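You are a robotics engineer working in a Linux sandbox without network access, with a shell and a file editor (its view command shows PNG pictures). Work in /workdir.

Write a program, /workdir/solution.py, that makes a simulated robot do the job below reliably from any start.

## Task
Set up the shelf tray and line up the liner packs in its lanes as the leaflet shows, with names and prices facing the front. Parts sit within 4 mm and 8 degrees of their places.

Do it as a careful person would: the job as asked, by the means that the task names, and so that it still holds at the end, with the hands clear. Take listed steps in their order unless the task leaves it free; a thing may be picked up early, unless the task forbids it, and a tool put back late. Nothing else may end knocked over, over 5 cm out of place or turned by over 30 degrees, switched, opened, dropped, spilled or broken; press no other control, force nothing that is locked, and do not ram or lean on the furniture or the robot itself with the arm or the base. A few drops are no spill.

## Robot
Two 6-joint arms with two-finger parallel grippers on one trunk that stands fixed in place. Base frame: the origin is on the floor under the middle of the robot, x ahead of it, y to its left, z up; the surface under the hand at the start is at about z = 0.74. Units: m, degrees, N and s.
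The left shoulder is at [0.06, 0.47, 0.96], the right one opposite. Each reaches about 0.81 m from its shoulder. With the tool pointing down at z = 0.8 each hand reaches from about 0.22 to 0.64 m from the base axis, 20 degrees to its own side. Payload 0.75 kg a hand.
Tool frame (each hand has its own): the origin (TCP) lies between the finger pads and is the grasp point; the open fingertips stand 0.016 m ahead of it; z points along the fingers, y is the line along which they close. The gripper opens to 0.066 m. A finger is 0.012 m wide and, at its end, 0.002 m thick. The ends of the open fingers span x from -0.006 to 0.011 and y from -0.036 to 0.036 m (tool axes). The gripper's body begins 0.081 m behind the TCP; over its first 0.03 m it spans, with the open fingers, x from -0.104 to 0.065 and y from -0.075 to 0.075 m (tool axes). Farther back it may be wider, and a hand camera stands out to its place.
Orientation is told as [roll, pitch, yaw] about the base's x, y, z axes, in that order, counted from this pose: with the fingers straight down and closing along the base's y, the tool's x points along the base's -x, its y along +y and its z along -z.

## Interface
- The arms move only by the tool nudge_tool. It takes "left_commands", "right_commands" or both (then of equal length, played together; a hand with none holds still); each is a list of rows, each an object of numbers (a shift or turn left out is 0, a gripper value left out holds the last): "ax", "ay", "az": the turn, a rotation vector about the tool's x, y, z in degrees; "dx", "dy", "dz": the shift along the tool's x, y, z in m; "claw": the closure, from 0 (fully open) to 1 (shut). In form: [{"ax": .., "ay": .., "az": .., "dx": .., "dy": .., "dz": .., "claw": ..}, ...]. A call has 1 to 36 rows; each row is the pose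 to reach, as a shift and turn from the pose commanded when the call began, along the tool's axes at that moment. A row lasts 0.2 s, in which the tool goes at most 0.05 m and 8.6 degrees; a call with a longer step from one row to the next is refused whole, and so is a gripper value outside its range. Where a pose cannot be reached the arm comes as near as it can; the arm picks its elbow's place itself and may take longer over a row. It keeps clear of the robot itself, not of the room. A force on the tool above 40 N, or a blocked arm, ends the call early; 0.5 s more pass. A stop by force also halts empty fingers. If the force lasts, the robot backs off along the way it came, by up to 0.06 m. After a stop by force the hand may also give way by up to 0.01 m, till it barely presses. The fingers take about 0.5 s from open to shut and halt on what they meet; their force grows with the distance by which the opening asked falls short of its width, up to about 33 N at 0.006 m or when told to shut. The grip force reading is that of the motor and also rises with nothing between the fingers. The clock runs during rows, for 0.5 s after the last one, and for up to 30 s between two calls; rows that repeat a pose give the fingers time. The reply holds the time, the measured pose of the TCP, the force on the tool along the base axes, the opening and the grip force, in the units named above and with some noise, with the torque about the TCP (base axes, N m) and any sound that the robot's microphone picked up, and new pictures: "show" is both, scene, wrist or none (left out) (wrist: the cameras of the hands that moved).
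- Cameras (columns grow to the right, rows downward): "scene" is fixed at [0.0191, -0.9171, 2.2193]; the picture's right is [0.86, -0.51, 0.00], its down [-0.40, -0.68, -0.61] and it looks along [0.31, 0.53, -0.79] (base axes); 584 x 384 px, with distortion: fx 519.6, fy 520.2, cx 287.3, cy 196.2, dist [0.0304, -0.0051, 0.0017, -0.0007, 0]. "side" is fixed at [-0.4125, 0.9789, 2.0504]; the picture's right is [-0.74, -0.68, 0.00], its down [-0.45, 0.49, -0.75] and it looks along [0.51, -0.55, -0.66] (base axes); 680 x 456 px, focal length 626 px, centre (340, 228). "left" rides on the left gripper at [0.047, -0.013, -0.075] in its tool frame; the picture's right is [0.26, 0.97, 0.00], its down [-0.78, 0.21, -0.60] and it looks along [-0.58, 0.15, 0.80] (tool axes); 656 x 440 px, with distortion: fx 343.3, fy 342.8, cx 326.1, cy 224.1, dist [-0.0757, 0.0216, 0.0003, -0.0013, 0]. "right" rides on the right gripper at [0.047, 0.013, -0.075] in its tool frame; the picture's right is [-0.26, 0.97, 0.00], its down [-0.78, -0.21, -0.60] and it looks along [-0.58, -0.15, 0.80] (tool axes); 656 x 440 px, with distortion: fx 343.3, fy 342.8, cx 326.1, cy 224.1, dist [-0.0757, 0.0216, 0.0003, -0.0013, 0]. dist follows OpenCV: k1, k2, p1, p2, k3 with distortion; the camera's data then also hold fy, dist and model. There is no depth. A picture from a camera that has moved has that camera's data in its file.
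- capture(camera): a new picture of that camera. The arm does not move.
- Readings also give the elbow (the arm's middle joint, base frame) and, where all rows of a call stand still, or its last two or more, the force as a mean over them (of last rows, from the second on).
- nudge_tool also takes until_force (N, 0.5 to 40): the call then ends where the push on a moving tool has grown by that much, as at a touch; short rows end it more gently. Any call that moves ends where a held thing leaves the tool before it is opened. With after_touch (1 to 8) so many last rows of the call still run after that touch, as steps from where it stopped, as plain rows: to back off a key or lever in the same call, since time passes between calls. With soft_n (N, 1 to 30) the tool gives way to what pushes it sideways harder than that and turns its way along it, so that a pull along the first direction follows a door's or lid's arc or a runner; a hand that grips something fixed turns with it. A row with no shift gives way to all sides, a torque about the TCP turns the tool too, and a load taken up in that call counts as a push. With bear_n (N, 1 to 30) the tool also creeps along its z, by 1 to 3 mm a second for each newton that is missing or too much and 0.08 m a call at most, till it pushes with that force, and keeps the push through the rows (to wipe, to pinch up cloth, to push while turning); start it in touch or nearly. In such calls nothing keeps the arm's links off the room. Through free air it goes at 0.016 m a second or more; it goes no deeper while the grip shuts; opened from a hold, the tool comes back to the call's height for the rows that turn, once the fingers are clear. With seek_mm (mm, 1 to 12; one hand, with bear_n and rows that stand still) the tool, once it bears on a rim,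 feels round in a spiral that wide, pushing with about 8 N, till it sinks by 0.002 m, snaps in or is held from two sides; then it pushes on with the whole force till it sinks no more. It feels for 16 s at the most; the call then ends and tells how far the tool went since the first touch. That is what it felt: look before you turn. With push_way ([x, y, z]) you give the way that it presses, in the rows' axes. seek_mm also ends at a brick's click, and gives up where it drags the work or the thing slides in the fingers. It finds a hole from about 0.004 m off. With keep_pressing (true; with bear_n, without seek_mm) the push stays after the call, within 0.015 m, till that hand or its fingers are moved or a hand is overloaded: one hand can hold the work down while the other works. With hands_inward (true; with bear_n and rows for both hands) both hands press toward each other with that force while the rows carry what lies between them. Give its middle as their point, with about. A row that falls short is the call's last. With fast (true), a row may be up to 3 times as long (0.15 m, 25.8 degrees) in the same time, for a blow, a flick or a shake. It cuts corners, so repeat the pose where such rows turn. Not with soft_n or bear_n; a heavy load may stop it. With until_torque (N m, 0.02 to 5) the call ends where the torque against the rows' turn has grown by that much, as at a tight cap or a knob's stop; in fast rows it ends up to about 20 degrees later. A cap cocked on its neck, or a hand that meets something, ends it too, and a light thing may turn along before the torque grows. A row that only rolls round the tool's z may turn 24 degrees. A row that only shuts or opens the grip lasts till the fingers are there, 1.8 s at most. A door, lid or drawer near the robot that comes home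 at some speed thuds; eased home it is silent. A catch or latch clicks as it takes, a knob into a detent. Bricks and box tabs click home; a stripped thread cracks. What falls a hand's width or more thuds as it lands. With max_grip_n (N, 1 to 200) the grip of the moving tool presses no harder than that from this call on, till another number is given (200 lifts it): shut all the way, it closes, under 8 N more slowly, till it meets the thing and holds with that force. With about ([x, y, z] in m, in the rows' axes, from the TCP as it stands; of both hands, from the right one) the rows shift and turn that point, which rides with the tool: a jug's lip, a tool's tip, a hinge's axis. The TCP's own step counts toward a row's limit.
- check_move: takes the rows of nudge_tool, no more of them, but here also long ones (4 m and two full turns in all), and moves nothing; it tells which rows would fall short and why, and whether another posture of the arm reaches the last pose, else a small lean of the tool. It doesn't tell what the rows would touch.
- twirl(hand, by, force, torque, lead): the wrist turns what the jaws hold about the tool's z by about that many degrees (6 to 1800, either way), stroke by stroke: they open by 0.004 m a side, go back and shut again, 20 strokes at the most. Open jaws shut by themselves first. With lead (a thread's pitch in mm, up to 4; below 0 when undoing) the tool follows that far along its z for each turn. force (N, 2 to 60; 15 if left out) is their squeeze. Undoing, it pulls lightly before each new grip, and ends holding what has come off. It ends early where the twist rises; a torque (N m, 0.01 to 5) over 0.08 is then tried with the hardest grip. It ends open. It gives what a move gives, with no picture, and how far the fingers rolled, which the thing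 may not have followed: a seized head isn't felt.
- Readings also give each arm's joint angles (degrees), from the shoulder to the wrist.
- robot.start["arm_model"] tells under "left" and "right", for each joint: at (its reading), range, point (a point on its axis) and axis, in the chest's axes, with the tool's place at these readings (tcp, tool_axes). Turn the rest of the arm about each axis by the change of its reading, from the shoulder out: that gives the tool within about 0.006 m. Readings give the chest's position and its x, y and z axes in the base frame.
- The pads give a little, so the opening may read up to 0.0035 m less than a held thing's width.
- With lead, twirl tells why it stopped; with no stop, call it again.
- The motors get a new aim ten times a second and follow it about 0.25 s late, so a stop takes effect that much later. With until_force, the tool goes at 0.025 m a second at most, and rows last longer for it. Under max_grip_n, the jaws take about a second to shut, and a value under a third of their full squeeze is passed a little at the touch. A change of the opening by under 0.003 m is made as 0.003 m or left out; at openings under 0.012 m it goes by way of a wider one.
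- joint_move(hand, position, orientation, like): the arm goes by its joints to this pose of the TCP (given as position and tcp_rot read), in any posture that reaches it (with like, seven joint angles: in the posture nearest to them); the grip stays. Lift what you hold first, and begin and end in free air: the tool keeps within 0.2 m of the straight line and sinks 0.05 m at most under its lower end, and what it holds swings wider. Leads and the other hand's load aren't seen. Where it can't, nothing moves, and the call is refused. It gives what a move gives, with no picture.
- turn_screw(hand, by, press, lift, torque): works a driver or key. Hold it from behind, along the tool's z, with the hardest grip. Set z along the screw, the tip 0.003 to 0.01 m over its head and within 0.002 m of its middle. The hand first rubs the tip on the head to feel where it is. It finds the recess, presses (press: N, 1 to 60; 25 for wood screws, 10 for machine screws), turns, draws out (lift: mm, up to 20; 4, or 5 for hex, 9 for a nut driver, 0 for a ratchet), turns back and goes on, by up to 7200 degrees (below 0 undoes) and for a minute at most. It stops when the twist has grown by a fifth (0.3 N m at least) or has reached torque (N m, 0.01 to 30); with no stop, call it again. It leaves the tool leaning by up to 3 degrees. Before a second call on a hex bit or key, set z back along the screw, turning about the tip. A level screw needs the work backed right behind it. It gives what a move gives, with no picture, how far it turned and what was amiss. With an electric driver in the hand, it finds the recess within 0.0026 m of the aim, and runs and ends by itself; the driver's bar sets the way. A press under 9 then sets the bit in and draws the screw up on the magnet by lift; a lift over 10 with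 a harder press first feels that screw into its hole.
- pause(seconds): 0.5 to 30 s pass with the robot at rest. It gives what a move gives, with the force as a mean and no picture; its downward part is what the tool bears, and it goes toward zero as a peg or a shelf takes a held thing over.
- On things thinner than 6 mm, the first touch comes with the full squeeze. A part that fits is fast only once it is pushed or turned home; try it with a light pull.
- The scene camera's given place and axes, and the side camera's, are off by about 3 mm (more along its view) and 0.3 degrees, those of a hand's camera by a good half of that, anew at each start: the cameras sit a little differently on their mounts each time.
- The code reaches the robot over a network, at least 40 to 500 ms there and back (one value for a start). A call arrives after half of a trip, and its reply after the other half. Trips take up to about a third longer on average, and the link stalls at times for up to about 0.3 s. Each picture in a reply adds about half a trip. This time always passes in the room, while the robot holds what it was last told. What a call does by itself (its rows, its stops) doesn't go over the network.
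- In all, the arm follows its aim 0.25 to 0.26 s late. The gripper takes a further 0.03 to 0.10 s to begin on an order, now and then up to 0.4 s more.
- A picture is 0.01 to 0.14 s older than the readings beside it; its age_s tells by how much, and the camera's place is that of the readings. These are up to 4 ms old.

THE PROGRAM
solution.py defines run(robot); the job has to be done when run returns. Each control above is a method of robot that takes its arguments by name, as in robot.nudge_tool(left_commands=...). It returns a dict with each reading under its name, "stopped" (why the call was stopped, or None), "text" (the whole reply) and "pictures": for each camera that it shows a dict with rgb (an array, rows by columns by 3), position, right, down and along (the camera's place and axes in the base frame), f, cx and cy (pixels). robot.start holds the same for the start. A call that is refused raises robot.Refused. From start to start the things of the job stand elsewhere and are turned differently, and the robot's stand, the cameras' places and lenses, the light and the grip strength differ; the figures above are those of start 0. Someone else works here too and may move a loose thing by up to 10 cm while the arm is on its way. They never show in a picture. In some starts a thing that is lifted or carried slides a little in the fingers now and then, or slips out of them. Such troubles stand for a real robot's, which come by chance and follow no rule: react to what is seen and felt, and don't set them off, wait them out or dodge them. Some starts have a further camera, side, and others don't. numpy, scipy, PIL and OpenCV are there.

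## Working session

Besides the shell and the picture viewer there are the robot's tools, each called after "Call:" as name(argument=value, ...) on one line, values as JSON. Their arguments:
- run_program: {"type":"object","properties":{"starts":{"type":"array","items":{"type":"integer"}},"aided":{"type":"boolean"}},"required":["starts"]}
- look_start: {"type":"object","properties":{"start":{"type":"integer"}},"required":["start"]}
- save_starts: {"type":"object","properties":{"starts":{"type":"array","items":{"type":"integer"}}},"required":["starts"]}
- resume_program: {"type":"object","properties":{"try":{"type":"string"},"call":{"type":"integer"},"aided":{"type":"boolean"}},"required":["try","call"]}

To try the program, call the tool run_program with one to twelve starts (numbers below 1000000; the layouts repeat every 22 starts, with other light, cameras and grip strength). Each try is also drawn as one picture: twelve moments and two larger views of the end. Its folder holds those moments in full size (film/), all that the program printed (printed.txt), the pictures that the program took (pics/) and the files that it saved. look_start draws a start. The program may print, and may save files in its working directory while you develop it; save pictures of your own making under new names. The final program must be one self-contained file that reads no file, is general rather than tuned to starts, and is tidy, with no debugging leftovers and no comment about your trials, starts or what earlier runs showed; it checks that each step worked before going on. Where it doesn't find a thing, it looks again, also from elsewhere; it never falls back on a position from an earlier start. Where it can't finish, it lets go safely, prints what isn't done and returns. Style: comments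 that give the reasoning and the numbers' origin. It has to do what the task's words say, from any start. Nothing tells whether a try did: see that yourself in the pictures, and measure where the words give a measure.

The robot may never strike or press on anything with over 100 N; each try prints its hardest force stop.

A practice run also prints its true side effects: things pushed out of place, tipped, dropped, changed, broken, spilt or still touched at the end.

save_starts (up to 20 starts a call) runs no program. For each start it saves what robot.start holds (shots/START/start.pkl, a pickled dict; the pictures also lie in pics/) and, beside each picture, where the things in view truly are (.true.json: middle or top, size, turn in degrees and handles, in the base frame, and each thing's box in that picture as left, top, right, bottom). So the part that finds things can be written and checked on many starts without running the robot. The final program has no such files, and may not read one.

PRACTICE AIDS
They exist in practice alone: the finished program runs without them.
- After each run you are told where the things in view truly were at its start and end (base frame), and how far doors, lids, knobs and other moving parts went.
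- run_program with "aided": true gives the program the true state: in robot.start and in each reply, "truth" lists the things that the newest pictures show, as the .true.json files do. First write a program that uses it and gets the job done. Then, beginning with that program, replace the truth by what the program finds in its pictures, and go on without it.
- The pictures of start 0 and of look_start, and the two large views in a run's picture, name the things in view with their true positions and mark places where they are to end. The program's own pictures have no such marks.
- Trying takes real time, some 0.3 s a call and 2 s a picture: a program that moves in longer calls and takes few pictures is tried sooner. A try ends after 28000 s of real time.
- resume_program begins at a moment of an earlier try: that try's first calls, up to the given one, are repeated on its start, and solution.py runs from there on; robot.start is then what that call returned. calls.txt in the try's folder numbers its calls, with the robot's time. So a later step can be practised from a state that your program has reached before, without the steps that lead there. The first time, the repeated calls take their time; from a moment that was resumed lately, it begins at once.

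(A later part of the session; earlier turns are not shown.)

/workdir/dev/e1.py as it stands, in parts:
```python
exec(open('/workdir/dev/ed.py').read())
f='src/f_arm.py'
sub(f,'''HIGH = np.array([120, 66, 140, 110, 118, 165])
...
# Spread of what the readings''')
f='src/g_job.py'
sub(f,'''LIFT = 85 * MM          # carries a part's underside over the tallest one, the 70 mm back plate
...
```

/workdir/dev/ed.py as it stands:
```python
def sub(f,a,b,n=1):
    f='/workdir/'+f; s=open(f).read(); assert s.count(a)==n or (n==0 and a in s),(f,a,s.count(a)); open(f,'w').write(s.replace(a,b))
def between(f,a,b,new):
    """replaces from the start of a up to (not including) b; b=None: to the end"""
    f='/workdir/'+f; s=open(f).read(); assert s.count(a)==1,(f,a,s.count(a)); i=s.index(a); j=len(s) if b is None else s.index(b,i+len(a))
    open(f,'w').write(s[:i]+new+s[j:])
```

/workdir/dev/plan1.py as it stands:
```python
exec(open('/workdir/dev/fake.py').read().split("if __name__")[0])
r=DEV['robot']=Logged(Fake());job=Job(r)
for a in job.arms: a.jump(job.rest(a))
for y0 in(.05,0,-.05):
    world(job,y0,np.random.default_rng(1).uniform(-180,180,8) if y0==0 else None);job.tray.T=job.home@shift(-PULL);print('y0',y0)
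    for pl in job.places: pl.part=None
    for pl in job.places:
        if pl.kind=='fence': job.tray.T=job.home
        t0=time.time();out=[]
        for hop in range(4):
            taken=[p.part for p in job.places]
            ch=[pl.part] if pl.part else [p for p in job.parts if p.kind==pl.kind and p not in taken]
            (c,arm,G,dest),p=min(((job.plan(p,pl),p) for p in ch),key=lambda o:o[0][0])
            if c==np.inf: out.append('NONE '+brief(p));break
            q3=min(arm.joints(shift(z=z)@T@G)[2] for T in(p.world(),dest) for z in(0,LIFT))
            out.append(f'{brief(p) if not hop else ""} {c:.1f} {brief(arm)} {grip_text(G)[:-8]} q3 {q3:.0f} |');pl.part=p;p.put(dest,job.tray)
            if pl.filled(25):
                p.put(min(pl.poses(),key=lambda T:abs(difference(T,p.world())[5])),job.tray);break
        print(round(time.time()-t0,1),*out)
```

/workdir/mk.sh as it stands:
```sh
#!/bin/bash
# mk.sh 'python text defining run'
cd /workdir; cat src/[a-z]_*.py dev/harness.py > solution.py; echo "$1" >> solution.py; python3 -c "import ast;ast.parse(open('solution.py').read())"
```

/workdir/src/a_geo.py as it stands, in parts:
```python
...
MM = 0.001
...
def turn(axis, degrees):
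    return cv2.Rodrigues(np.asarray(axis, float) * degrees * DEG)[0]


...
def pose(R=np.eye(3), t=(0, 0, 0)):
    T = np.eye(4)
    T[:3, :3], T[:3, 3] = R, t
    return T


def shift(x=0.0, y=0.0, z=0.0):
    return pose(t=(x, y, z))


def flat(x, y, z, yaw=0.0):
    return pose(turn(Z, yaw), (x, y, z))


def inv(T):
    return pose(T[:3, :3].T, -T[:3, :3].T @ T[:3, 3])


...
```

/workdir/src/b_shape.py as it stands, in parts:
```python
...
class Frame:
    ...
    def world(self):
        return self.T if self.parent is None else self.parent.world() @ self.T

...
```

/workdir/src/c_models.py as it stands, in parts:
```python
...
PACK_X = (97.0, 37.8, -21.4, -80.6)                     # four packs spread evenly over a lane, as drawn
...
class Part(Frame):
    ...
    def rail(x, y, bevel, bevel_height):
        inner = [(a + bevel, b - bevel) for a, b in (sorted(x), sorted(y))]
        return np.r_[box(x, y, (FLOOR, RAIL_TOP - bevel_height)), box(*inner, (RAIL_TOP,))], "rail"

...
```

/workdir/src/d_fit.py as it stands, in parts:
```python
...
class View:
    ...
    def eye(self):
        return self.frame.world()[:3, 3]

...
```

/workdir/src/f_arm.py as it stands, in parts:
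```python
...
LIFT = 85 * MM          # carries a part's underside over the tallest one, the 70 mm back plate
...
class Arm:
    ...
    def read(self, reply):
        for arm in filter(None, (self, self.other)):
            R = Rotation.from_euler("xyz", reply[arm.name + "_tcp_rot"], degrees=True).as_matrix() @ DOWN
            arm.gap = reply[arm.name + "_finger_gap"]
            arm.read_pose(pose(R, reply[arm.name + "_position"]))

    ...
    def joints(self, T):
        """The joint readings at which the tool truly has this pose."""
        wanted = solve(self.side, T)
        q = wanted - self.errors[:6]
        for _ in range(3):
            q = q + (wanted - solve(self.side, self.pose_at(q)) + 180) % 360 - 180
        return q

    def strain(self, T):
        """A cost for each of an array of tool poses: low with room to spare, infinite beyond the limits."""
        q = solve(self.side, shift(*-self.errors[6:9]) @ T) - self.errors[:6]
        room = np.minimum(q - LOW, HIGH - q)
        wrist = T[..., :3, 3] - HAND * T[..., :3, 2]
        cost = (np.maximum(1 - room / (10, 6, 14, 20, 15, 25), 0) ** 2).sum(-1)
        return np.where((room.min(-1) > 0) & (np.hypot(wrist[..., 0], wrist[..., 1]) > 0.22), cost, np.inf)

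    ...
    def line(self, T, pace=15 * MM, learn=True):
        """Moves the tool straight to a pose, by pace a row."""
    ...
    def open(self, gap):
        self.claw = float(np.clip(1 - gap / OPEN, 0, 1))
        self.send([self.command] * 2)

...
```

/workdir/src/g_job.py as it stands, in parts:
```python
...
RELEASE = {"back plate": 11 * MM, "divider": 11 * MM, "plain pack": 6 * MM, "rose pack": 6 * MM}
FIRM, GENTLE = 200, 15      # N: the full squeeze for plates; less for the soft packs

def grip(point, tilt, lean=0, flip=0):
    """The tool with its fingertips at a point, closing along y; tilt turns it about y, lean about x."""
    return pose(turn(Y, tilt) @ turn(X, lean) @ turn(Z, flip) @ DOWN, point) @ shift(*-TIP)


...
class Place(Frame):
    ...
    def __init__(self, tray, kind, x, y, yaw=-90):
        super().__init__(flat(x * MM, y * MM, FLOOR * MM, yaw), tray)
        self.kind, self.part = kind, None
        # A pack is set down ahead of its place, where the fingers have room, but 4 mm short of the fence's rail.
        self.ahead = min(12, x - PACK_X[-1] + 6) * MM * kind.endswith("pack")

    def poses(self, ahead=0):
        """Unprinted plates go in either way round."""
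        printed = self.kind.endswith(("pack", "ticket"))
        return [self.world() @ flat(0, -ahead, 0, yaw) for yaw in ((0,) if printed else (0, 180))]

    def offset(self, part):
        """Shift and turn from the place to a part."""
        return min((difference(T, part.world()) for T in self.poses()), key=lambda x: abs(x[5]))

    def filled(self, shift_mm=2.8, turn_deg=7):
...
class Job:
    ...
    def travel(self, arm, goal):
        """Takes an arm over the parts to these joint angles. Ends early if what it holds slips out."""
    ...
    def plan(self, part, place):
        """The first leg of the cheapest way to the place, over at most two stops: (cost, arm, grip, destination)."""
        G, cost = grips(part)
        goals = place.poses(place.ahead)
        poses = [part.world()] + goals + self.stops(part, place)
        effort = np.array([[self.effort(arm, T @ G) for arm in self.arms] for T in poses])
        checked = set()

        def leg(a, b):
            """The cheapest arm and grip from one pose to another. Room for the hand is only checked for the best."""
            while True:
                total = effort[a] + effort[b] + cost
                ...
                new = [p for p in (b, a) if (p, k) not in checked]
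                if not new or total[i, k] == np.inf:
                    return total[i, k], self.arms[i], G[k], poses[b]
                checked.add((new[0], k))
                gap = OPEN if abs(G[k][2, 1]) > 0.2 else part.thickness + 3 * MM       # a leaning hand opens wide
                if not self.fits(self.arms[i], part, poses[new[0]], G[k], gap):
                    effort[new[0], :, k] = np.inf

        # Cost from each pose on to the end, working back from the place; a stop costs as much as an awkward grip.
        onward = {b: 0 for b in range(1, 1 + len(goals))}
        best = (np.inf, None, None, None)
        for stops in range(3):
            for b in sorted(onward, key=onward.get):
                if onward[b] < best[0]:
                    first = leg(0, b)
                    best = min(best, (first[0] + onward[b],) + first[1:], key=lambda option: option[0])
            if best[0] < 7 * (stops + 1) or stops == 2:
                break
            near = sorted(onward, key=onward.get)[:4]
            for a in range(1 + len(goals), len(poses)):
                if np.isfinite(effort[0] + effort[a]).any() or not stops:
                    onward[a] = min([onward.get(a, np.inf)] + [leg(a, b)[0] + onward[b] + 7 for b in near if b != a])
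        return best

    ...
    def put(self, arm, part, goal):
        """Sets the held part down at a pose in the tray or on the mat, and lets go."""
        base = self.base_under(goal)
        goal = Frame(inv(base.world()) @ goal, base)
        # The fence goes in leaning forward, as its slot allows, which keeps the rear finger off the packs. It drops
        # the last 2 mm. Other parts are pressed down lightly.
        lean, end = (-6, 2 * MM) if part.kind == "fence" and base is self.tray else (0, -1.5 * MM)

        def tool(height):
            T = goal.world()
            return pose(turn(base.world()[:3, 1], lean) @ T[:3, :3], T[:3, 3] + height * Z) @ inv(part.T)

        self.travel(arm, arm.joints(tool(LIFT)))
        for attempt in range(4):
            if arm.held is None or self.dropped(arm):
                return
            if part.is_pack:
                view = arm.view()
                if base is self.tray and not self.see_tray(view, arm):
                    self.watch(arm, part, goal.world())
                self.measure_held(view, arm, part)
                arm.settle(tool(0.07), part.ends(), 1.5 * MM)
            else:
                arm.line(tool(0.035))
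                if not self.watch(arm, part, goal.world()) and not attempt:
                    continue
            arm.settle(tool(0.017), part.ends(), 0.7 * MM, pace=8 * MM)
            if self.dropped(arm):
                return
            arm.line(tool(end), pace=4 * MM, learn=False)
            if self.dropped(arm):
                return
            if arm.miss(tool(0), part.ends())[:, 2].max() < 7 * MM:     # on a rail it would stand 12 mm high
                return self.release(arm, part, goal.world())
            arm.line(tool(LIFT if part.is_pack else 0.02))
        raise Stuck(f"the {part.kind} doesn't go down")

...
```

```bash
cd /workdir && cat > dev/e2.py <<'E'
exec(open('/workdir/dev/ed.py').read())
f='src/g_job.py'
between(f,'''        # A pack is set down ahead of its place''','''    def offset(self, part):''','''        # A pack is set down ahead of its place, where the fingers have room, but 4 mm short of the fence's rail.
        self.entry = shift(y=-min(12, x - PACK_X[-1] + 6) * MM * kind.endswith("pack"))
        # The fence goes in leaning forward, as its slot allows, which keeps the rear finger off the packs.
        if kind == "fence":
            self.entry = pose(turn(X, 6), 3 * MM * Z)

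    def poses(self, entry=np.eye(4)):
        """Unprinted plates go in either way round."""
        printed = self.kind.endswith(("pack", "ticket"))
        return [self.world() @ entry @ flat(0, 0, 0, yaw) for yaw in ((0,) if printed else (0, 180))]

''')
sub(f,"place.poses(place.ahead)","place.poses(place.entry)")
between(f,'''        # The fence goes in leaning forward, as its slot allows, which keeps the rear finger off the packs. It drops''','''        self.travel(arm, arm.joints(tool(LIFT)))''','''
        def tool(height):
            return shift(z=height) @ goal.world() @ inv(part.T)

''')
sub(f,"arm.line(tool(end), pace=4 * MM, learn=False)","arm.line(tool(-1.5 * MM), pace=4 * MM, learn=False)")
sub(f,"if best[0] < 7 * (stops + 1) or stops == 2:","if best[0] < STOP * (stops + 1) or stops == 2:")
sub(f,"+ onward[b] + 7 for b","+ onward[b] + STOP for b")
sub(f,"; a stop costs as much as an awkward grip.",".")
sub(f,"FIRM, GENTLE = 200, 15 ","STOP = 5                    # setting a part down on its way costs as much as an awkward grip\nFIRM, GENTLE = 200, 15 ")
sub('src/f_arm.py',"cost = (np.maximum(1 - room","cost = 2 * (np.maximum(1 - room")
E
python3 dev/e2.py && ./mk.sh '' && python3 dev/plan1.py
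```

```text
y0 0.05
0.1 back plate[588,-264,748,0] 7.4 R tip [-28.8   0.   46. ] tilt 0 lean 0 q3 51 |  2.1 L tip [57.6  0.  46. ] tilt -36 lean 0 q3 54 |
0.2 divider[588,-210,748,0] 6.1 R tip [-36.8   0.   22. ] tilt 0 lean 0 q3 51 |  0.8 L tip [-36.8   0.   22. ] tilt 24 lean -0 q3 49 |
0.0 divider[588,-110,748,0] 1.1 R tip [-36.8   0.   22. ] tilt 30 lean -0 q3 48 |
0.0 divider[588,-160,748,0] 0.3 R tip [ 0.  0. 22.] tilt 18 lean -0 q3 55 |
0.1 plain pack[448,320,748,-90] 0.3 L tip [ 0.  0. 39.] tilt 18 lean -0 q3 56 |
0.1 plain pack[553,425,748,-90] 0.0 L tip [ 0.  0. 39.] tilt 0 lean 0 q3 55 |
0.1 plain pack[553,215,748,-90] 0.0 L tip [ 0.  0. 39.] tilt 0 lean 0 q3 52 |
0.1 plain pack[658,320,748,-90] 5.2 L tip [ 0.   0.  32.4] tilt 0 lean 15 q3 48 |
0.2 rose pack[448,215,748,-90] 4.6 L tip [ 0.  0. 39.] tilt 30 lean 0  q3 39 |
0.2 rose pack[448,425,748,-90] 0.3 L tip [ 0.  0. 39.] tilt 18 lean -0 q3 51 |
0.2 rose pack[553,320,748,-90] 0.0 L tip [ 0.  0. 39.] tilt 6 lean -0 q3 53 |
0.1 rose pack[658,215,748,-90] 8.0 L tip [ 0.   0.  32.4] tilt 18 lean 14  q3 41 |
0.0 fence[588,-320,748,0] 1.2 R tip [-57.6   0.   24. ] tilt 6 lean 0  q3 49 |
0.0 plain ticket[418,-260,748,-90] 5.2 R tip [ 0.  0. 22.] tilt -12 lean 0 q3 53 |  0.1 L tip [ 0.  0. 22.] tilt 12 lean -0 q3 58 |
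0.0 rose ticket[418,-150,748,-90] 0.1 R tip [ 0.  0. 22.] tilt -12 lean 0 q3 53 |
y0 0
0.0 back plate[588,-314,748,0] 7.9 R tip [-76.8   0.   46. ] tilt 42 lean -0 q3 52 |
0.1 divider[588,-160,748,0] 4.2 R tip [-98.   0.  22.] tilt 36 lean -0 q3 43 |
0.0 divider[588,-210,748,0] 0.5 R tip [-36.8   0.   22. ] tilt 18 lean -0 q3 60 |
0.0 divider[588,-260,748,0] 0.2 R tip [-36.8   0.   22. ] tilt 0 lean 0 q3 62 |
0.1 plain pack[448,270,748,162] 0.7 L tip [ 0.  0. 39.] tilt 24 lean -0 q3 48 |
0.1 plain pack[553,375,748,-28] 0.7 L tip [ 0.  0. 39.] tilt 12 lean 0  q3 54 |
0.1 plain pack[553,165,748,162] 0.8 L tip [ 0.  0. 39.] tilt -6 lean 0  q3 48 |
0.0 plain pack[658,270,748,-33] 1.7 L tip [ 0.  0. 39.] tilt 24 lean 0  q3 56 |
0.4 rose pack[448,165,748,4] 6.0 L tip [ 0.  0. 39.] tilt 18 lean -0 q3 62 |  0.7 R tip [ 0.  0. 39.] tilt -24 lean 0 q3 48 |
0.2 rose pack[448,375,748,-128] 0.9 L tip [ 0.  0. 39.] tilt 30 lean -0 q3 49 |
0.2 rose pack[553,270,748,-68] 0.3 L tip [ 0.  0. 39.] tilt 18 lean -0 q3 51 |
0.2 rose pack[658,165,748,118] 6.7 L tip [ 0.  0. 39.] tilt -36 lean 0 q3 47 |  0.3 L tip [ 0.  0. 39.] tilt 18 lean -0 q3 65 |
0.0 fence[588,-370,748,0] 0.4 R tip [-28.8   0.   24. ] tilt 0 lean 0 q3 49 |
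0.0 plain ticket[418,-310,748,-90] 0.5 R tip [ 0.  0. 22.] tilt -24 lean 0 q3 56 |
0.0 rose ticket[418,-200,748,-90] 0.0 R tip [ 0.  0. 22.] tilt 0 lean 0 q3 55 |
y0 -0.05
0.0 back plate[588,-364,748,0] 4.5 R tip [-76.8   0.   46. ] tilt 24 lean -0 q3 46 |
0.1 divider[588,-210,748,0] 0.8 R tip [-36.8   0.   22. ] tilt 24 lean -0 q3 49 |
0.0 divider[588,-310,748,0] 0.2 R tip [ 0.  0. 22.] tilt 0 lean 0 q3 49 |
0.0 divider[588,-260,748,0] 0.2 R tip [-36.8   0.   22. ] tilt 0 lean 0 q3 62 |
0.2 plain pack[553,115,748,-90] 5.9 L tip [ 0.   0.  32.4] tilt 18 lean -14 q3 45 |
0.1 plain pack[448,220,748,-90] 0.5 L tip [ 0.  0. 39.] tilt 24 lean -0 q3 55 |
0.1 plain pack[553,325,748,-90] 0.1 L tip [ 0.  0. 39.] tilt 12 lean -0 q3 57 |
0.1 plain pack[658,220,748,-90] 7.5 L tip [ 0.   0.  32.4] tilt 18 lean 14  q3 43 |
0.3 rose pack[448,115,748,-90] 5.8 L tip [ 0.  0. 39.] tilt 24 lean -0 q3 51 |  0.3 R tip [ 0.  0. 39.] tilt -18 lean 0 q3 56 |
0.4 rose pack[448,325,748,-90] 5.6 L tip [ 0.  0. 39.] tilt 24 lean -0 q3 51 |  0.0 R tip [ 0.  0. 39.] tilt 0 lean 0 q3 55 |
0.2 rose pack[553,220,748,-90] 0.9 L tip [ 0.  0. 39.] tilt 30 lean -0 q3 49 |
0.2 rose pack[658,115,748,-90] 11.7 L tip [ 0.   0.  28.2] tilt 30 lean 21  q3 49 |
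0.0 fence[588,-420,748,0] 0.0 R tip [ 0.  0. 24.] tilt 0 lean 0 q3 57 |
0.0 plain ticket[418,-360,748,-90] 0.1 R tip [ 0.  0. 22.] tilt -12 lean 0 q3 58 |
0.0 rose ticket[418,-250,748,-90] 0.0 R tip [ 0.  0. 22.] tilt 0 lean 0 q3 71 |
```

```bash
cd /workdir && ./mk.sh 'def run(robot): dev_run(robot,main,draw=save_fit,bad=1)' && df -h /workdir | tail -1 && du -sh runs runs/019_start0
```

```text
/dev/vda        252G  2.4G   79G   3% /
784M	runs
```

Call:
run_program(starts=[1,2,3,11], aided=true)

```text
start 1: the program ran to its end; ended at 544 s after 191 calls; force stops 0; side effects: ln divider0 is still touched; picture: runs/020_start1/film.png
truly, at the start (base frame, m): lane divider middle [0.588, -0.16, 0.769], turned -90.0 degrees; lane divider middle [0.588, -0.21, 0.769], turned -90.0 degrees; lane divider middle [0.588, -0.26, 0.769], turned -90.0 degrees; tall back plate middle [0.588, -0.314, 0.783], turned 0.0 degrees; low front fence middle [0.588, -0.37, 0.767], turned 0.0 degrees; plain liner pack middle [0.656, 0.391, 0.778], turned 136.0 degrees; plain liner pack middle [0.658, 0.165, 0.778], turned -86.0 degrees; plain liner pack middle [0.561, 0.28, 0.778], turned 83.0 degrees; plain liner pack middle [0.448, 0.27, 0.778], turned -93.0 degrees; price ticket middle [0.418, -0.31, 0.766], turned -90.0 degrees; rose liner pack middle [0.658, 0.27, 0.778], turned -96.0 degrees; rose liner pack middle [0.569, 0.384, 0.778], turned 87.0 degrees; rose liner pack middle [0.553, 0.165, 0.778], turned -91.0 degrees; rose liner pack middle [0.448, 0.165, 0.778], turned -96.0 degrees; price ticket middle [0.418, -0.2, 0.766], turned -90.0 degrees; shelf tray middle [0.55, 0.0, 0.757], turned -90.0 degrees
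truly, at the end (base frame, m): lane divider middle [0.442, 0.058, 0.892], turned -92.0 degrees; lane divider middle [0.588, -0.21, 0.769], turned -90.0 degrees; lane divider middle [0.588, -0.26, 0.769], turned -90.0 degrees; tall back plate middle [0.566, -0.003, 0.789], turned 90.0 degrees; low front fence middle [0.588, -0.37, 0.767], turned 0.0 degrees; plain liner pack middle [0.656, 0.391, 0.778], turned 136.0 degrees; plain liner pack middle [0.658, 0.165, 0.778], turned -86.0 degrees; plain liner pack middle [0.561, 0.28, 0.778], turned 83.0 degrees; plain liner pack middle [0.448, 0.27, 0.778], turned -93.0 degrees; price ticket middle [0.418, -0.31, 0.766], turned -90.0 degrees; rose liner pack middle [0.658, 0.27, 0.778], turned -96.0 degrees; rose liner pack middle [0.569, 0.384, 0.778], turned 87.0 degrees; rose liner pack middle [0.553, 0.165, 0.778], turned -91.0 degrees; rose liner pack middle [0.448, 0.165, 0.778], turned -96.0 degrees; price ticket middle [0.418, -0.2, 0.766], turned -90.0 degrees; shelf tray middle [0.428, -0.002, 0.757], turned -90.0 degrees
 -0.  48.1] tilt 0 lean 0 cam -0.0
[123]     fit back plate BAD 1.00 n=19 moved [ 0.5 -0.1  0.   0.4  0.1  0.1] sd [1.1 0.9 2.9 1.9 1.4 0.4]
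[123]    measure l False back plate[308,0,753,90]  true-est [-1.4 -0.7  0.6] yaw 90.0 tilt 0
[123] FREE HANDS after Stuck('the left camera finds no viewpoint')
[123] grasp R back plate[308,0,753,90] tip [-57.6   0.   46. ] tilt 42 lean -0 cam 0.7
[138]  put at [137.9  -0.    5.5] tip [-55.7   0.   48. ] tilt 42 lean 0 cam 0.7
[142]     fit back plate BAD 0.48 n=44 moved [ 1.2  0.6  2.3 -0.3 -1.   0.1] sd [1.9 0.9 1.5 0.7 0.9 0.3]
[142]    measure l False back plate[570,0,791,90] held true-est [-3.8  0.6  1. ] yaw 90.0 tilt 1
[152]   released back plate[568,-2,754,90] true-est [-2.7 -0.6 -0.3] yaw 90.0 tilt 2
[152] DONE back plate [-0.6 -0.1  0.9  0.5 -0.3 -0.1]  t 445.8
[152] grasp R divider[590,-160,748,0] tip [-98.   0.  22.] tilt 36 lean -0 cam 0.6
[164]  put at [ 8.  88.4  5.5] tip [-97.8   0.   22. ] tilt 36 lean -0 cam 0.6
  !! call 169: right hand out of reach, approached as far as the arm can: row 3 (row 3: the arm would meet the robot's body; short by 0.007 m and 1.0 degrees)
  !! call 170: right hand out of reach, approached as far as the arm can: row 1 (row 1: the arm would meet the robot's body; short by 0.004 m and 2.0 degrees)
  !! call 176: right hand out of reach, approached as far as the arm can: row 8 (row 8: the arm would meet the robot's body; short by 0.004 m and 0.0 degrees)
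  !! call 182: right hand out of reach, approached as far as the arm can: row 7 (row 7: the arm would meet the robot's body; short by 0.006 m and 1.0 degrees)
  !! call 188: right hand out of reach, approached as far as the arm can: row 11 (row 11: the arm would meet the robot's body; short by 0.018 m and 1.0 degrees)
[189] FREE HANDS after Stuck("the divider doesn't go down")
[189]  put at [ 161.  -158.3    0.1] tip [-97.8   0.5  21.3] tilt 36 lean -1 cam 0.6
  !! call 190: right hand out of reach, approached as far as the arm can: row 5 (row 5: joint 2 at its end (1 is at the shoulder); short by 0.008 m and 0.0 degrees)
Not finished: the right arm doesn't reach.
[191] FREE HANDS after None
[191]  put at [ 161.  -158.3    0.1] tip [-97.8   0.5  21.3] tilt 36 lean -1 cam 0.6
The hands aren't back at rest: the right arm doesn't reach.
Not in place: divider, divider, divider, plain pack, plain pack, plain pack, plain pack, rose pack, rose pack, rose pack, rose pack, fence, plain ticket, rose ticket.
calls 191 time 544.2 cpu 39

start 2: the program ran to its end; ended at 1950 s after 873 calls; force stops 0; side effects: none; picture: runs/020_start2/film.png
truly, at the start (base frame, m): lane divider middle [0.588, -0.16, 0.769], turned -90.0 degrees; lane divider middle [0.588, -0.21, 0.769], turned -90.0 degrees; lane divider middle [0.588, -0.26, 0.769], turned -90.0 degrees; tall back plate middle [0.588, -0.314, 0.783], turned 0.0 degrees; low front fence middle [0.588, -0.37, 0.767], turned 0.0 degrees; plain liner pack middle [0.658, 0.375, 0.778], turned -86.0 degrees; plain liner pack middle [0.666, 0.16, 0.778], turned -168.0 degrees; plain liner pack middle [0.557, 0.26, 0.778], turned 127.0 degrees; plain liner pack middle [0.461, 0.273, 0.778], turned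 -119.0 degrees; price ticket middle [0.418, -0.31, 0.766], turned -90.0 degrees; rose liner pack middle [0.658, 0.27, 0.778], turned -96.0 degrees; rose liner pack middle [0.57, 0.392, 0.778], turned 134.0 degrees; rose liner pack middle [0.553, 0.165, 0.778], turned -91.0 degrees; rose liner pack middle [0.448, 0.165, 0.778], turned -96.0 degrees; price ticket middle [0.418, -0.2, 0.766], turned -90.0 degrees; shelf tray middle [0.55, 0.0, 0.757], turned -90.0 degrees
truly, at the end (base frame, m): lane divider middle [0.44, 0.087, 0.775], turned -90.0 degrees; lane divider middle [0.438, 0.0, 0.775], turned -90.0 degrees; lane divider middle [0.44, -0.088, 0.775], turned -90.0 degrees; tall back plate middle [0.571, 0.0, 0.789], turned 90.0 degrees; low front fence middle [0.588, -0.37, 0.767], turned 0.0 degrees; plain liner pack middle [0.409, 0.044, 0.784], turned -89.0 degrees; plain liner pack middle [0.35, 0.045, 0.784], turned -89.0 degrees; plain liner pack middle [0.469, 0.045, 0.784], turned -89.0 degrees; plain liner pack middle [0.526, 0.045, 0.784], turned -90.0 degrees; price ticket middle [0.418, -0.31, 0.766], turned -90.0 degrees; rose liner pack middle [0.412, -0.042, 0.784], turned -90.0 degrees; rose liner pack middle [0.569, 0.393, 0.778], turned 137.0 degrees; rose liner pack middle [0.47, -0.041, 0.784], turned -90.0 degrees; rose liner pack middle [0.532, -0.043, 0.784], turned -89.0 degrees; price ticket middle [0.418, -0.2, 0.766], turned -90.0 degrees; security tag middle [0.248, -0.69, 0.75], turned -110.0 degrees
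 pack[663,273,748,-97]  true-est [-99.9 124.3   0.5] yaw 137.0 tilt 0
[765] FORGET rose pack[663,273,748,-97] 
[765]   picked False gap 66.0
[783] survey -> 15 missing []
[783] grasp L rose pack[566,402,748,137] tip [ 0.  0. 39.] tilt 12 lean -0 cam 0.2
[797]  put at [-86.6 -44.2   5.5] tip [ 1.8 -0.  35.5] tilt 13 lean -0 cam 0.2
[800]     fit tray BAD 0.40 n=12 moved [-0.   0.6 -0.   0.  -0.  -0.1] sd [1.  0.5 0.4 0.1 0.1 0.2]
[800]     fit tray BAD 0.54 n=15 moved [ 1.2  0.8 -0.   0.  -0.  -0. ] sd [1.1 1.3 0.4 0.1 0.1 0.6]
[800]     fit tray BAD 0.00 n=0 moved [-9.2 10.4  0.   0.  -0.   0.3] sd [40.  40.   0.4  0.1  0.1  5. ]
[800] FREE HANDS after Stuck('the right camera finds no viewpoint')
[800]  put at [134.7 398.8   0.4] tip [ 1.8 -0.  35.5] tilt 13 lean -0 cam 0.2
[803]    measure l False rose pack[570,404,832,137] held true-est [-4.1 -4.3 -2.3] yaw 137.0 tilt 1
[812]   released rose pack[570,401,748,137] true-est [-4.6 -5.2  0.3] yaw 137.0 tilt 0
[812] grasp L rose pack[570,401,748,137] tip [ 0.  0. 39.] tilt 12 lean -0 cam 0.2
[823]  put at [-86.6 -44.2   5.5] tip [-0.5  0.  39.2] tilt 12 lean 0 cam 0.2
[826]     fit tray BAD 0.00 n=0 moved [0. 0. 0. 0. 0. 0.] sd [1.  1.  0.4 0.1 0.1 0.3]
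[826]     fit tray BAD 0.00 n=0 moved [0. 0. 0. 0. 0. 0.] sd [5.  5.  0.4 0.1 0.1 1.5]
[826]     fit tray BAD 0.00 n=0 moved [0. 0. 0. 0. 0. 0.] sd [40.  40.   0.4  0.1  0.1  5. ]
[826] FREE HANDS after Stuck('the right camera finds no viewpoint')
[826]  put at [136.3 398.   -0. ] tip [-0.5  0.  39.2] tilt 12 lean 0 cam 0.2
[842]   released rose pack[572,399,749,137] true-est [-4.1 -5.3 -0.4] yaw 137.0 tilt 0
[842] grasp L rose pack[572,399,749,137] tip [ 0.  0. 39.] tilt 12 lean -0 cam 0.2
[854]  put at [-86.6 -44.2   5.5] tip [ 0.4 -0.  39.9] tilt 12 lean -0 cam 0.2
[857]     fit tray BAD 0.25 n=7 moved [ 0.1  0.3 -0.   0.  -0.  -0.1] sd [0.9 0.6 0.4 0.1 0.1 0.2]
[857]     fit tray BAD 0.00 n=0 moved [-4.8  7.1  0.1  0.  -0.  -0.3] sd [5.  5.  0.4 0.1 0.1 1.5]
[857]     fit tray BAD 0.00 n=0 moved [-5.2  7.6 -0.1 -0.  -0.  -0.1] sd [40.  40.   0.4  0.1  0.1  5. ]
[857] FREE HANDS after Stuck('the right camera finds no viewpoint')
[857]  put at [138.7 396.    0.1] tip [ 0.4 -0.  39.9] tilt 12 lean -0 cam 0.2
[872]   released rose pack[573,399,749,137] true-est [-3.9 -5.4 -0.6] yaw 137.0 tilt 0
Not finished: the right camera finds no viewpoint.
[872] FREE HANDS after None
Not in place: rose pack, fence, plain ticket, rose ticket.
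calls 873 time 1949.6 cpu 118

start 3: the program ran to its end; ended at 1417 s after 524 calls; force stops 1, the hardest at 44 N; side effects: none; picture: runs/020_start3/film.png
truly, at the start (base frame, m): lane divider middle [0.588, -0.16, 0.769], turned -90.0 degrees; lane divider middle [0.588, -0.21, 0.769], turned -90.0 degrees; lane divider middle [0.588, -0.26, 0.769], turned -90.0 degrees; tall back plate middle [0.588, -0.314, 0.783], turned 0.0 degrees; low front fence middle [0.588, -0.37, 0.767], turned 0.0 degrees; plain liner pack middle [0.658, 0.375, 0.778], turned -86.0 degrees; plain liner pack middle [0.658, 0.165, 0.778], turned -86.0 degrees; plain liner pack middle [0.553, 0.27, 0.778], turned -90.0 degrees; plain liner pack middle [0.448, 0.27, 0.778], turned -93.0 degrees; price ticket middle [0.418, -0.31, 0.766], turned -90.0 degrees; rose liner pack middle [0.658, 0.27, 0.778], turned -96.0 degrees; rose liner pack middle [0.553, 0.375, 0.778], turned -92.0 degrees; rose liner pack middle [0.552, 0.145, 0.778], turned 173.0 degrees; rose liner pack middle [0.448, 0.165, 0.778], turned -96.0 degrees; price ticket middle [0.418, -0.2, 0.766], turned -90.0 degrees; shelf tray middle [0.55, 0.0, 0.757], turned -90.0 degrees
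truly, at the end (base frame, m): lane divider middle [0.574, -0.179, 0.756], turned -90.0 degrees; lane divider middle [0.436, 0.088, 0.775], turned -90.0 degrees; lane divider middle [0.438, -0.001, 0.775], turned -90.0 degrees; tall back plate middle [0.569, 0.002, 0.789], turned 90.0 degrees; low front fence middle [0.588, -0.37, 0.767], turned 0.0 degrees; plain liner pack middle [0.658, 0.375, 0.778], turned -86.0 degrees; plain liner pack middle [0.658, 0.165, 0.778], turned -86.0 degrees; plain liner pack middle [0.553, 0.27, 0.778], turned -90.0 degrees; plain liner pack middle [0.448, 0.27, 0.778], turned -93.0 degrees; price ticket middle [0.418, -0.31, 0.766], turned -90.0 degrees; rose liner pack middle [0.658, 0.27, 0.778], turned -96.0 degrees; rose liner pack middle [0.553, 0.375, 0.778], turned -92.0 degrees; rose liner pack middle [0.552, 0.145, 0.778], turned 173.0 degrees; rose liner pack middle [0.448, 0.165, 0.778], turned -96.0 degrees; price ticket middle [0.418, -0.2, 0.766], turned -90.0 degrees; security tag middle [0.248, -0.69, 0.75], turned -110.0 degrees
ch, approached as far as the arm can: row 1 (row 1: the arm is stretched; short by 0.004 m and 0.0 degrees)
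[238]     fit divider BAD 0.00 n=0 moved [ 2.4  0.  -0.  -1.1  0.   0.2] sd [29.5  4.1  0.2  1.   0.1  2.1]
  !! call 239: right hand out of reach, approached as far as the arm can: row 1 (row 1: the arm is stretched; short by 0.04 m and 7.0 degrees)
[259] survey -> 17 missing ['divider']
[259] grasp R divider[587,-208,748,0] tip [-36.8   0.   22. ] tilt 12 lean -0 cam 0.2
[262]     fit divider BAD 0.00 n=0 moved [0. 0. 0. 0. 0. 0.] sd [3.  2.  0.2 2.  0.1 1. ]
[262]    measure r False divider[587,-208,748,0]  true-est [ 1.2 -2.3  0. ] yaw -90.0 tilt 0
  !! call 263 stopped: stopped in row 4 (right hand): the force on the tool passed its limit at 44 N (the readings are from after the stop); the commanded pose is now the measured one
[281]  put at [ 7.9 -0.   5.5] tip [-36.2   0.   19.8] tilt 12 lean -0 cam 0.2
[295]   released divider[436,3,755,0] true-est [-0.2 -3.4 -0.6] yaw -90.0 tilt 5
[333] survey -> 17 missing ['divider']
[333] grasp L divider[436,3,755,0] tip [-36.8   0.   22. ] tilt 12 lean -0 cam 0.2
[344]  put at [ 7.9 88.4  5.5] tip [-36.8   0.   23.4] tilt 12 lean 0 cam 0.2
[358]   released divider[435,93,754,0] true-est [ 1.3 -4.1  0.2] yaw -90.0 tilt 0
[358] DONE divider [-0.3  0.2  1.1  1.8 -0.3 -0.1] TRUE [-1.  -0.4  0.5] yaw -90.0 tilt 0 t 979.1
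[381]     fit divider BAD 0.00 n=0 moved [0. 0. 0. 0. 0. 0.] sd [37.5  5.7  0.2  1.   0.1  2.3]
[381]     fit divider BAD 0.00 n=0 moved [0. 0. 0. 0. 0. 0.] sd [37.5  6.7  0.2  1.   0.1  2.3]
[393] survey -> 17 missing ['divider']
[393] grasp R divider[587,-258,748,0] tip [-36.8   0.   22. ] tilt 18 lean -0 cam 0.3
[404]  put at [ 8.  -0.   5.5] tip [-36.6   0.   21. ] tilt 18 lean 0 cam 0.3
[415]   released divider[437,3,755,0] true-est [ 0.5 -3.7 -0.5] yaw -90.0 tilt 5
[415] DONE divider [ 1.  -0.3  1.7  2.1  0.1  0. ] TRUE [ 1.  -1.   0.5] yaw -90.0 tilt 5 t 1131.9
[453] survey -> 17 missing ['divider']
[453] FREE HANDS after Stuck('no divider is to be seen')
[487] survey -> 17 missing ['divider']
[487] FREE HANDS after Stuck('no divider is to be seen')
[521] survey -> 17 missing ['divider']
[521] FREE HANDS after Stuck('no divider is to be seen')
Not finished: no divider is to be seen.
[521] FREE HANDS after None
Not in place: divider, plain pack, plain pack, plain pack, plain pack, rose pack, rose pack, rose pack, rose pack, fence, plain ticket, rose ticket.
calls 524 time 1417.1 cpu 58

start 11: the program ran to its end; ended at 1090 s after 432 calls; force stops 0; side effects: none; picture: runs/020_start11/film.png
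truly, at the start (base frame, m): lane divider middle [0.588, -0.21, 0.769], turned -90.0 degrees; lane divider middle [0.588, -0.26, 0.769], turned -90.0 degrees; lane divider middle [0.588, -0.31, 0.769], turned -90.0 degrees; tall back plate middle [0.588, -0.363, 0.783], turned 0.0 degrees; low front fence middle [0.588, -0.42, 0.767], turned 0.0 degrees; plain liner pack middle [0.672, 0.338, 0.778], turned 36.0 degrees; plain liner pack middle [0.658, 0.115, 0.778], turned -86.0 degrees; plain liner pack middle [0.553, 0.22, 0.778], turned -90.0 degrees; plain liner pack middle [0.448, 0.22, 0.778], turned -93.0 degrees; price ticket middle [0.418, -0.36, 0.766], turned -90.0 degrees; rose liner pack middle [0.658, 0.22, 0.778], turned -96.0 degrees; rose liner pack middle [0.553, 0.325, 0.778], turned -92.0 degrees; rose liner pack middle [0.553, 0.115, 0.778], turned -91.0 degrees; rose liner pack middle [0.448, 0.115, 0.778], turned -96.0 degrees; price ticket middle [0.418, -0.25, 0.766], turned -90.0 degrees; shelf tray middle [0.551, -0.05, 0.757], turned -90.0 degrees
truly, at the end (base frame, m): lane divider middle [0.437, 0.043, 0.775], turned -90.0 degrees; lane divider middle [0.437, -0.05, 0.775], turned -90.0 degrees; lane divider middle [0.437, -0.14, 0.775], turned -90.0 degrees; tall back plate middle [0.569, -0.051, 0.789], turned 90.0 degrees; low front fence middle [0.588, -0.42, 0.767], turned 0.0 degrees; plain liner pack middle [0.672, 0.338, 0.778], turned 36.0 degrees; plain liner pack middle [0.658, 0.115, 0.778], turned -86.0 degrees; plain liner pack middle [0.526, -0.006, 0.784], turned -89.0 degrees; plain liner pack middle [0.456, -0.003, 0.779], turned -90.0 degrees; price ticket middle [0.418, -0.36, 0.766], turned -90.0 degrees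; rose liner pack middle [0.658, 0.22, 0.778], turned -96.0 degrees; rose liner pack middle [0.553, 0.325, 0.778], turned -92.0 degrees; rose liner pack middle [0.553, 0.115, 0.778], turned -91.0 degrees; rose liner pack middle [0.448, 0.115, 0.778], turned -96.0 degrees; price ticket middle [0.418, -0.25, 0.766], turned -90.0 degrees; security tag middle [0.248, -0.74, 0.75], turned -110.0 degrees
w -81.0 tilt 85
[311] FORGET plain pack[446,223,748,-93] 
[311]   picked False gap 65.5
[313] survey -> 16 missing []
[313] grasp L plain pack[510,232,748,-82] tip [ 0.  0. 39.] tilt 24 lean -0 cam 0.4
[323]  put at [25.8 44.2  5.5] tip [ 0.8  0.  41.3] tilt 24 lean 0 cam 0.4
[337]   released plain pack[453,-1,755,-89] true-est [ 1.4 -2.6 -5.3] yaw -90.0 tilt 85
[337] grasp L plain pack[453,-1,755,-89] tip [ 0.  0. 50.] tilt 24 lean -0 cam 0.4
[347]   picked False gap 66.0
[347] grasp R plain pack[453,-1,753,-91] tip [ 0.  0. 50.] tilt -24 lean 0 cam 0.4
[351]    measure r False plain pack[453,0,753,-91]  true-est [-40.2  -4.6  -4. ] yaw -91.0 tilt 85
[353]    measure r False plain pack[453,-1,753,-91]  true-est [-40.2  -3.6  -4. ] yaw -91.0 tilt 85
[355]    measure r False plain pack[453,-1,753,-91]  true-est [-40.2  -3.6  -4. ] yaw -91.0 tilt 85
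[357]    measure r False plain pack[453,-1,753,-91]  true-est [-39.9  -3.8  -4. ] yaw -91.0 tilt 85
[357] FORGET plain pack[453,-1,753,-91] 
[357]   picked False gap 66.0
[360] survey -> 16 missing []
[360] grasp R plain pack[410,-3,752,-91] tip [ 0.  0. 39.] tilt -18 lean 0 cam 0.3
[372]  put at [25.8 44.2  5.5] tip [ 0.2  0.  40.3] tilt -18 lean -0 cam 0.3
[386]   released plain pack[452,-4,754,-90] true-est [ 2.1 -2.8 -4.2] yaw -90.0 tilt 85
[386] grasp R plain pack[452,-4,754,-90] tip [ 0.  0. 50.] tilt -24 lean 0 cam 0.4
[397]   picked False gap 65.5
[397] grasp R plain pack[453,-5,754,-89] tip [ 0.  0. 50.] tilt -24 lean 0 cam 0.4
[399]    measure r False plain pack[453,-5,754,-89]  true-est [-19.6  -2.1  -4. ] yaw -93.0 tilt 85
[401]    measure r False plain pack[453,-5,753,-89]  true-est [-19.6  -2.   -4. ] yaw -93.0 tilt 85
[403]    measure r False plain pack[453,-5,753,-89]  true-est [-19.7  -2.4  -4. ] yaw -93.0 tilt 85
[405]    measure r False plain pack[452,-4,753,-89]  true-est [-19.   -2.6  -4. ] yaw -93.0 tilt 85
[405] FORGET plain pack[452,-4,753,-89] 
[405]   picked False gap 65.5
[408] survey -> 16 missing []
[408] grasp L plain pack[429,-5,752,-92] tip [ 0.  0. 39.] tilt 18 lean -0 cam 0.3
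[420]  put at [25.8 44.2  5.5] tip [ 0.2  0.  42. ] tilt 18 lean 0 cam 0.3
[431]   released plain pack[454,-2,755,-89] true-est [ 1.7 -1.1 -5.5] yaw -90.0 tilt 85
Not finished: the plain pack doesn't come to sit in its place.
[431] FREE HANDS after None
Not in place: plain pack, plain pack, plain pack, rose pack, rose pack, rose pack, rose pack, fence, plain ticket, rose ticket.
calls 432 time 1090.1 cpu 63
```

```bash
cd /workdir; for s in 1 3; do echo "=== $s"; grep -v "ticket BAD" runs/020_start$s/printed.txt | cut -c1-200 | head -70; done
```

```text
=== 1
[3]     fit tray BAD 0.18 n=17 moved [ 3.1  4.5 -0.   0.   0.   0.9] sd [1.7 3.2 0.1 0.  0.  1.2]
[3]     fit tray BAD 0.24 n=24 moved [ 4.6  1.7 -0.   0.   0.   0.5] sd [1.2 2.7 0.1 0.  0.  0.9]
[3]     fit tray BAD 0.24 n=15 moved [-0.5  1.6 -0.   0.   0.   0.4] sd [1.5 0.9 0.1 0.  0.  0.7]
[3]     fit tray BAD 0.21 n=20 moved [ 1.1  0.9 -0.  -0.   0.   0.8] sd [1.5 2.5 0.1 0.  0.  1. ]
[3]     fit tray BAD 0.19 n=18 moved [-0.5  4.4 -0.   0.   0.   1.7] sd [1.6 3.4 0.1 0.  0.  1. ]
[3]     fit tray BAD 0.22 n=21 moved [ 5.3 -3.6  0.  -0.  -0.  -1.6] sd [1.3 2.8 0.1 0.  0.  1.1]
[3]     fit tray BAD 0.15 n=17 moved [-7.3 -2.   0.   0.  -0.   0.2] sd [1.  4.  0.1 0.  0.  0.9]
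[3]     fit tray BAD 0.24 n=41 moved [-2.1  1.5 -0.  -0.   0.   2.1] sd [0.9 1.1 0.1 0.  0.  0.6]
[3]     fit tray BAD 0.17 n=29 moved [-1.2  0.2 -0.   0.   0.   0.3] sd [0.9 1.1 0.1 0.  0.  0.6]
[3]     fit tray BAD 0.10 n=11 moved [-4.6  0.4 -0.   0.  -0.   0.4] sd [1.3 4.7 0.1 0.  0.  1.1]
[3]     fit tray BAD 0.23 n=13 moved [ 1.4  3.8 -0.   0.  -0.   0.1] sd [1.6 0.9 0.1 0.  0.  0.7]
[3]     fit tray BAD 0.22 n=37 moved [-5.6 -1.7 -0.   0.   0.  -0.4] sd [0.7 1.  0.1 0.  0.  0.4]
[4] tray at [553.2   0.8] -0.0265022964046284
[23] calibrated left [ 1.  -0.8  0.4 -2.9 -1.7 -2.9] [-2.2  3.3  1.7] mount [ 1.1 -1.2  1.5  0.   0.1  0.2]
[44] calibrated right [-0.1 -0.5 -0.  -0.3  2.1 -1.8] [ 7.1  1.1 -0.5] mount [ 0.4  1.5  1.   0.1  0.1 -0. ]
[76] survey -> 18 missing []
  !! call 92: right hand out of reach, approached as far as the arm can: row 8 (row 8: the arm would meet the robot's body; short by 0.004 m and 0.0 degrees)
[97] tray off goal by [-0.8 -1.7  0.2 -0.  -0.  -0.3]
[97] grasp R back plate[590,-313,748,1] tip [ 0.  0. 46.] tilt 0 lean 0 cam 0.0
[109]  put at [-122.     0.     5.5] tip [ 0.4 -0.  48.1] tilt 0 lean 0 cam -0.0
[123]     fit back plate BAD 1.00 n=19 moved [ 0.5 -0.1  0.   0.4  0.1  0.1] sd [1.1 0.9 2.9 1.9 1.4 0.4]
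[123]    measure l False back plate[308,0,753,90]  true-est [-1.4 -0.7  0.6] yaw 90.0 tilt 0
[123] FREE HANDS after Stuck('the left camera finds no viewpoint')
[123] grasp R back plate[308,0,753,90] tip [-57.6   0.   46. ] tilt 42 lean -0 cam 0.7
[138]  put at [137.9  -0.    5.5] tip [-55.7   0.   48. ] tilt 42 lean 0 cam 0.7
[142]     fit back plate BAD 0.48 n=44 moved [ 1.2  0.6  2.3 -0.3 -1.   0.1] sd [1.9 0.9 1.5 0.7 0.9 0.3]
[142]    measure l False back plate[570,0,791,90] held true-est [-3.8  0.6  1. ] yaw 90.0 tilt 1
[152]   released back plate[568,-2,754,90] true-est [-2.7 -0.6 -0.3] yaw 90.0 tilt 2
[152] DONE back plate [-0.6 -0.1  0.9  0.5 -0.3 -0.1]  t 445.8
[152] grasp R divider[590,-160,748,0] tip [-98.   0.  22.] tilt 36 lean -0 cam 0.6
[164]  put at [ 8.  88.4  5.5] tip [-97.8   0.   22. ] tilt 36 lean -0 cam 0.6
  !! call 169: right hand out of reach, approached as far as the arm can: row 3 (row 3: the arm would meet the robot's body; short by 0.007 m and 1.0 degrees)
  !! call 170: right hand out of reach, approached as far as the arm can: row 1 (row 1: the arm would meet the robot's body; short by 0.004 m and 2.0 degrees)
  !! call 176: right hand out of reach, approached as far as the arm can: row 8 (row 8: the arm would meet the robot's body; short by 0.004 m and 0.0 degrees)
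  !! call 182: right hand out of reach, approached as far as the arm can: row 7 (row 7: the arm would meet the robot's body; short by 0.006 m and 1.0 degrees)
  !! call 188: right hand out of reach, approached as far as the arm can: row 11 (row 11: the arm would meet the robot's body; short by 0.018 m and 1.0 degrees)
[189] FREE HANDS after Stuck("the divider doesn't go down")
[189]  put at [ 161.  -158.3    0.1] tip [-97.8   0.5  21.3] tilt 36 lean -1 cam 0.6
  !! call 190: right hand out of reach, approached as far as the arm can: row 5 (row 5: joint 2 at its end (1 is at the shoulder); short by 0.008 m and 0.0 degrees)
Not finished: the right arm doesn't reach.
[191] FREE HANDS after None
[191]  put at [ 161.  -158.3    0.1] tip [-97.8   0.5  21.3] tilt 36 lean -1 cam 0.6
The hands aren't back at rest: the right arm doesn't reach.
Not in place: divider, divider, divider, plain pack, plain pack, plain pack, plain pack, rose pack, rose pack, rose pack, rose pack, fence, plain ticket, rose ticket.
calls 191 time 544.2 cpu 39
=== 3
[3] tray at [549.7   3.6] 0.005009518122321243
[22] calibrated left [ 0.2 -0.1  0.1 -1.   1.8  0.3] [6.2 5.6 2. ] mount [ 0.5  0.4 -0.2  0.1  0.1  0.1]
[43] calibrated right [-0.5 -0.1  0.3  1.5  1.4 -4.8] [3.5 0.6 1. ] mount [ 1.9 -0.5  2.8  0.   0.1 -0.1]
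[72] survey -> 18 missing []
  !! call 87: left hand out of reach, approached as far as the arm can: row 8 (row 8: the arm would meet the robot's body; short by 0.008 m and 1.0 degrees)
[92] tray off goal by [-0.7  0.8 -0.3 -0.  -0.   0.3]
[92] grasp R back plate[587,-310,748,1] tip [ 0.  0. 46.] tilt 0 lean 0 cam 0.0
[103]  put at [-122.     0.     5.5] tip [-0.3 -0.  45.9] tilt -0 lean 0 cam 0.0
[115]   released back plate[306,2,753,90] true-est [ 1.7 -2.9  0.9] yaw 90.0 tilt 4
[115] grasp L back plate[306,2,753,90] tip [57.6  0.  46. ] tilt -42 lean 0 cam 0.7
[131]  put at [137.9  -0.    5.5] tip [56.8 -0.  48.5] tilt -42 lean -0 cam 0.7
[146]     fit back plate BAD 0.52 n=49 moved [ 0.1 -0.1  0.6 -0.2  0.1 -0. ] sd [2.1 0.8 1.5 0.7 0.9 0.3]
[146]    measure r False back plate[567,5,792,91] held true-est [ 1.1 -3.5 -2.5] yaw 91.0 tilt 0
[146]     fit back plate BAD 0.51 n=47 moved [-0.1 -0.2  1.  -0.2 -0.   0. ] sd [3.3 1.2 2.6 0.9 1.3 0.3]
[146]    measure r False back plate[567,5,792,91] held true-est [ 1.1 -3.5 -2.5] yaw 91.0 tilt 0
[154]   released back plate[566,5,755,90] true-est [ 1.1 -2.9 -1.2] yaw 90.0 tilt 3
[154] DONE back plate [ 0.4 -0.   2.7  2.  -0.1  0. ]  t 446.5
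[154] grasp R divider[587,-158,748,0] tip [-98.   0.  22.] tilt 36 lean -0 cam 0.6
[165]  put at [ 8.  88.4  5.5] tip [-98.4  -0.   21.3] tilt 36 lean 0 cam 0.6
  !! call 172: right hand out of reach, approached as far as the arm can: row 2 (row 2: the arm would meet the robot's body; short by 0.004 m and 0.0 degrees)
  !! call 178: right hand out of reach, approached as far as the arm can: row 8 (row 8: the arm would meet the robot's body; short by 0.006 m and 0.0 degrees)
  !! call 184: right hand out of reach, approached as far as the arm can: row 8 (row 8: the arm would meet the robot's body; short by 0.006 m and 0.0 degrees)
  !! call 190: right hand out of reach, approached as far as the arm can: row 7 (row 7: the arm would meet the robot's body; short by 0.005 m and 0.0 degrees)
[191] FREE HANDS after Stuck("the divider doesn't go down")
[191]  put at [ 158.1 -162.2    0.6] tip [-99.2   0.3  20.8] tilt 36 lean -3 cam 0.6
[219] FORGET divider[576,-172,767,3] held
  !! call 237: right hand out of reach, approached as far as the arm can: row 1 (row 1: the arm is stretched; short by 0.004 m and 0.0 degrees)
[238]     fit divider BAD 0.00 n=0 moved [ 2.4  0.  -0.  -1.1  0.   0.2] sd [29.5  4.1  0.2  1.   0.1  2.1]
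  !! call 239: right hand out of reach, approached as far as the arm can: row 1 (row 1: the arm is stretched; short by 0.04 m and 7.0 degrees)
[259] survey -> 17 missing ['divider']
[259] grasp R divider[587,-208,748,0] tip [-36.8   0.   22. ] tilt 12 lean -0 cam 0.2
[262]     fit divider BAD 0.00 n=0 moved [0. 0. 0. 0. 0. 0.] sd [3.  2.  0.2 2.  0.1 1. ]
[262]    measure r False divider[587,-208,748,0]  true-est [ 1.2 -2.3  0. ] yaw -90.0 tilt 0
  !! call 263 stopped: stopped in row 4 (right hand): the force on the tool passed its limit at 44 N (the readings are from after the stop); the commanded pose is now the measured one
[281]  put at [ 7.9 -0.   5.5] tip [-36.2   0.   19.8] tilt 12 lean -0 cam 0.2
[295]   released divider[436,3,755,0] true-est [-0.2 -3.4 -0.6] yaw -90.0 tilt 5
[333] survey -> 17 missing ['divider']
[333] grasp L divider[436,3,755,0] tip [-36.8   0.   22. ] tilt 12 lean -0 cam 0.2
[344]  put at [ 7.9 88.4  5.5] tip [-36.8   0.   23.4] tilt 12 lean 0 cam 0.2
[358]   released divider[435,93,754,0] true-est [ 1.3 -4.1  0.2] yaw -90.0 tilt 0
[358] DONE divider [-0.3  0.2  1.1  1.8 -0.3 -0.1] TRUE [-1.  -0.4  0.5] yaw -90.0 tilt 0 t 979.1
[381]     fit divider BAD 0.00 n=0 moved [0. 0. 0. 0. 0. 0.] sd [37.5  5.7  0.2  1.   0.1  2.3]
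[381]     fit divider BAD 0.00 n=0 moved [0. 0. 0. 0. 0. 0.] sd [37.5  6.7  0.2  1.   0.1  2.3]
[393] survey -> 17 missing ['divider']
[393] grasp R divider[587,-258,748,0] tip [-36.8   0.   22. ] tilt 18 lean -0 cam 0.3
[404]  put at [ 8.  -0.   5.5] tip [-36.6   0.   21. ] tilt 18 lean 0 cam 0.3
[415]   released divider[437,3,755,0] true-est [ 0.5 -3.7 -0.5] yaw -90.0 tilt 5
[415] DONE divider [ 1.  -0.3  1.7  2.1  0.1  0. ] TRUE [ 1.  -1.   0.5] yaw -90.0 tilt 5 t 1131.9
[453] survey -> 17 missing ['divider']
[453] FREE HANDS after Stuck('no divider is to be seen')
[487] survey -> 17 missing ['divider']
[487] FREE HANDS after Stuck('no divider is to be seen')
[521] survey -> 17 missing ['divider']
[521] FREE HANDS after Stuck('no divider is to be seen')
Not finished: no divider is to be seen.
[521] FREE HANDS after None
Not in place: divider, plain pack, plain pack, plain pack, plain pack, rose pack, rose pack, rose pack, rose pack, fence, plain ticket, rose ticket.
calls 524 time 1417.1 cpu 58
```

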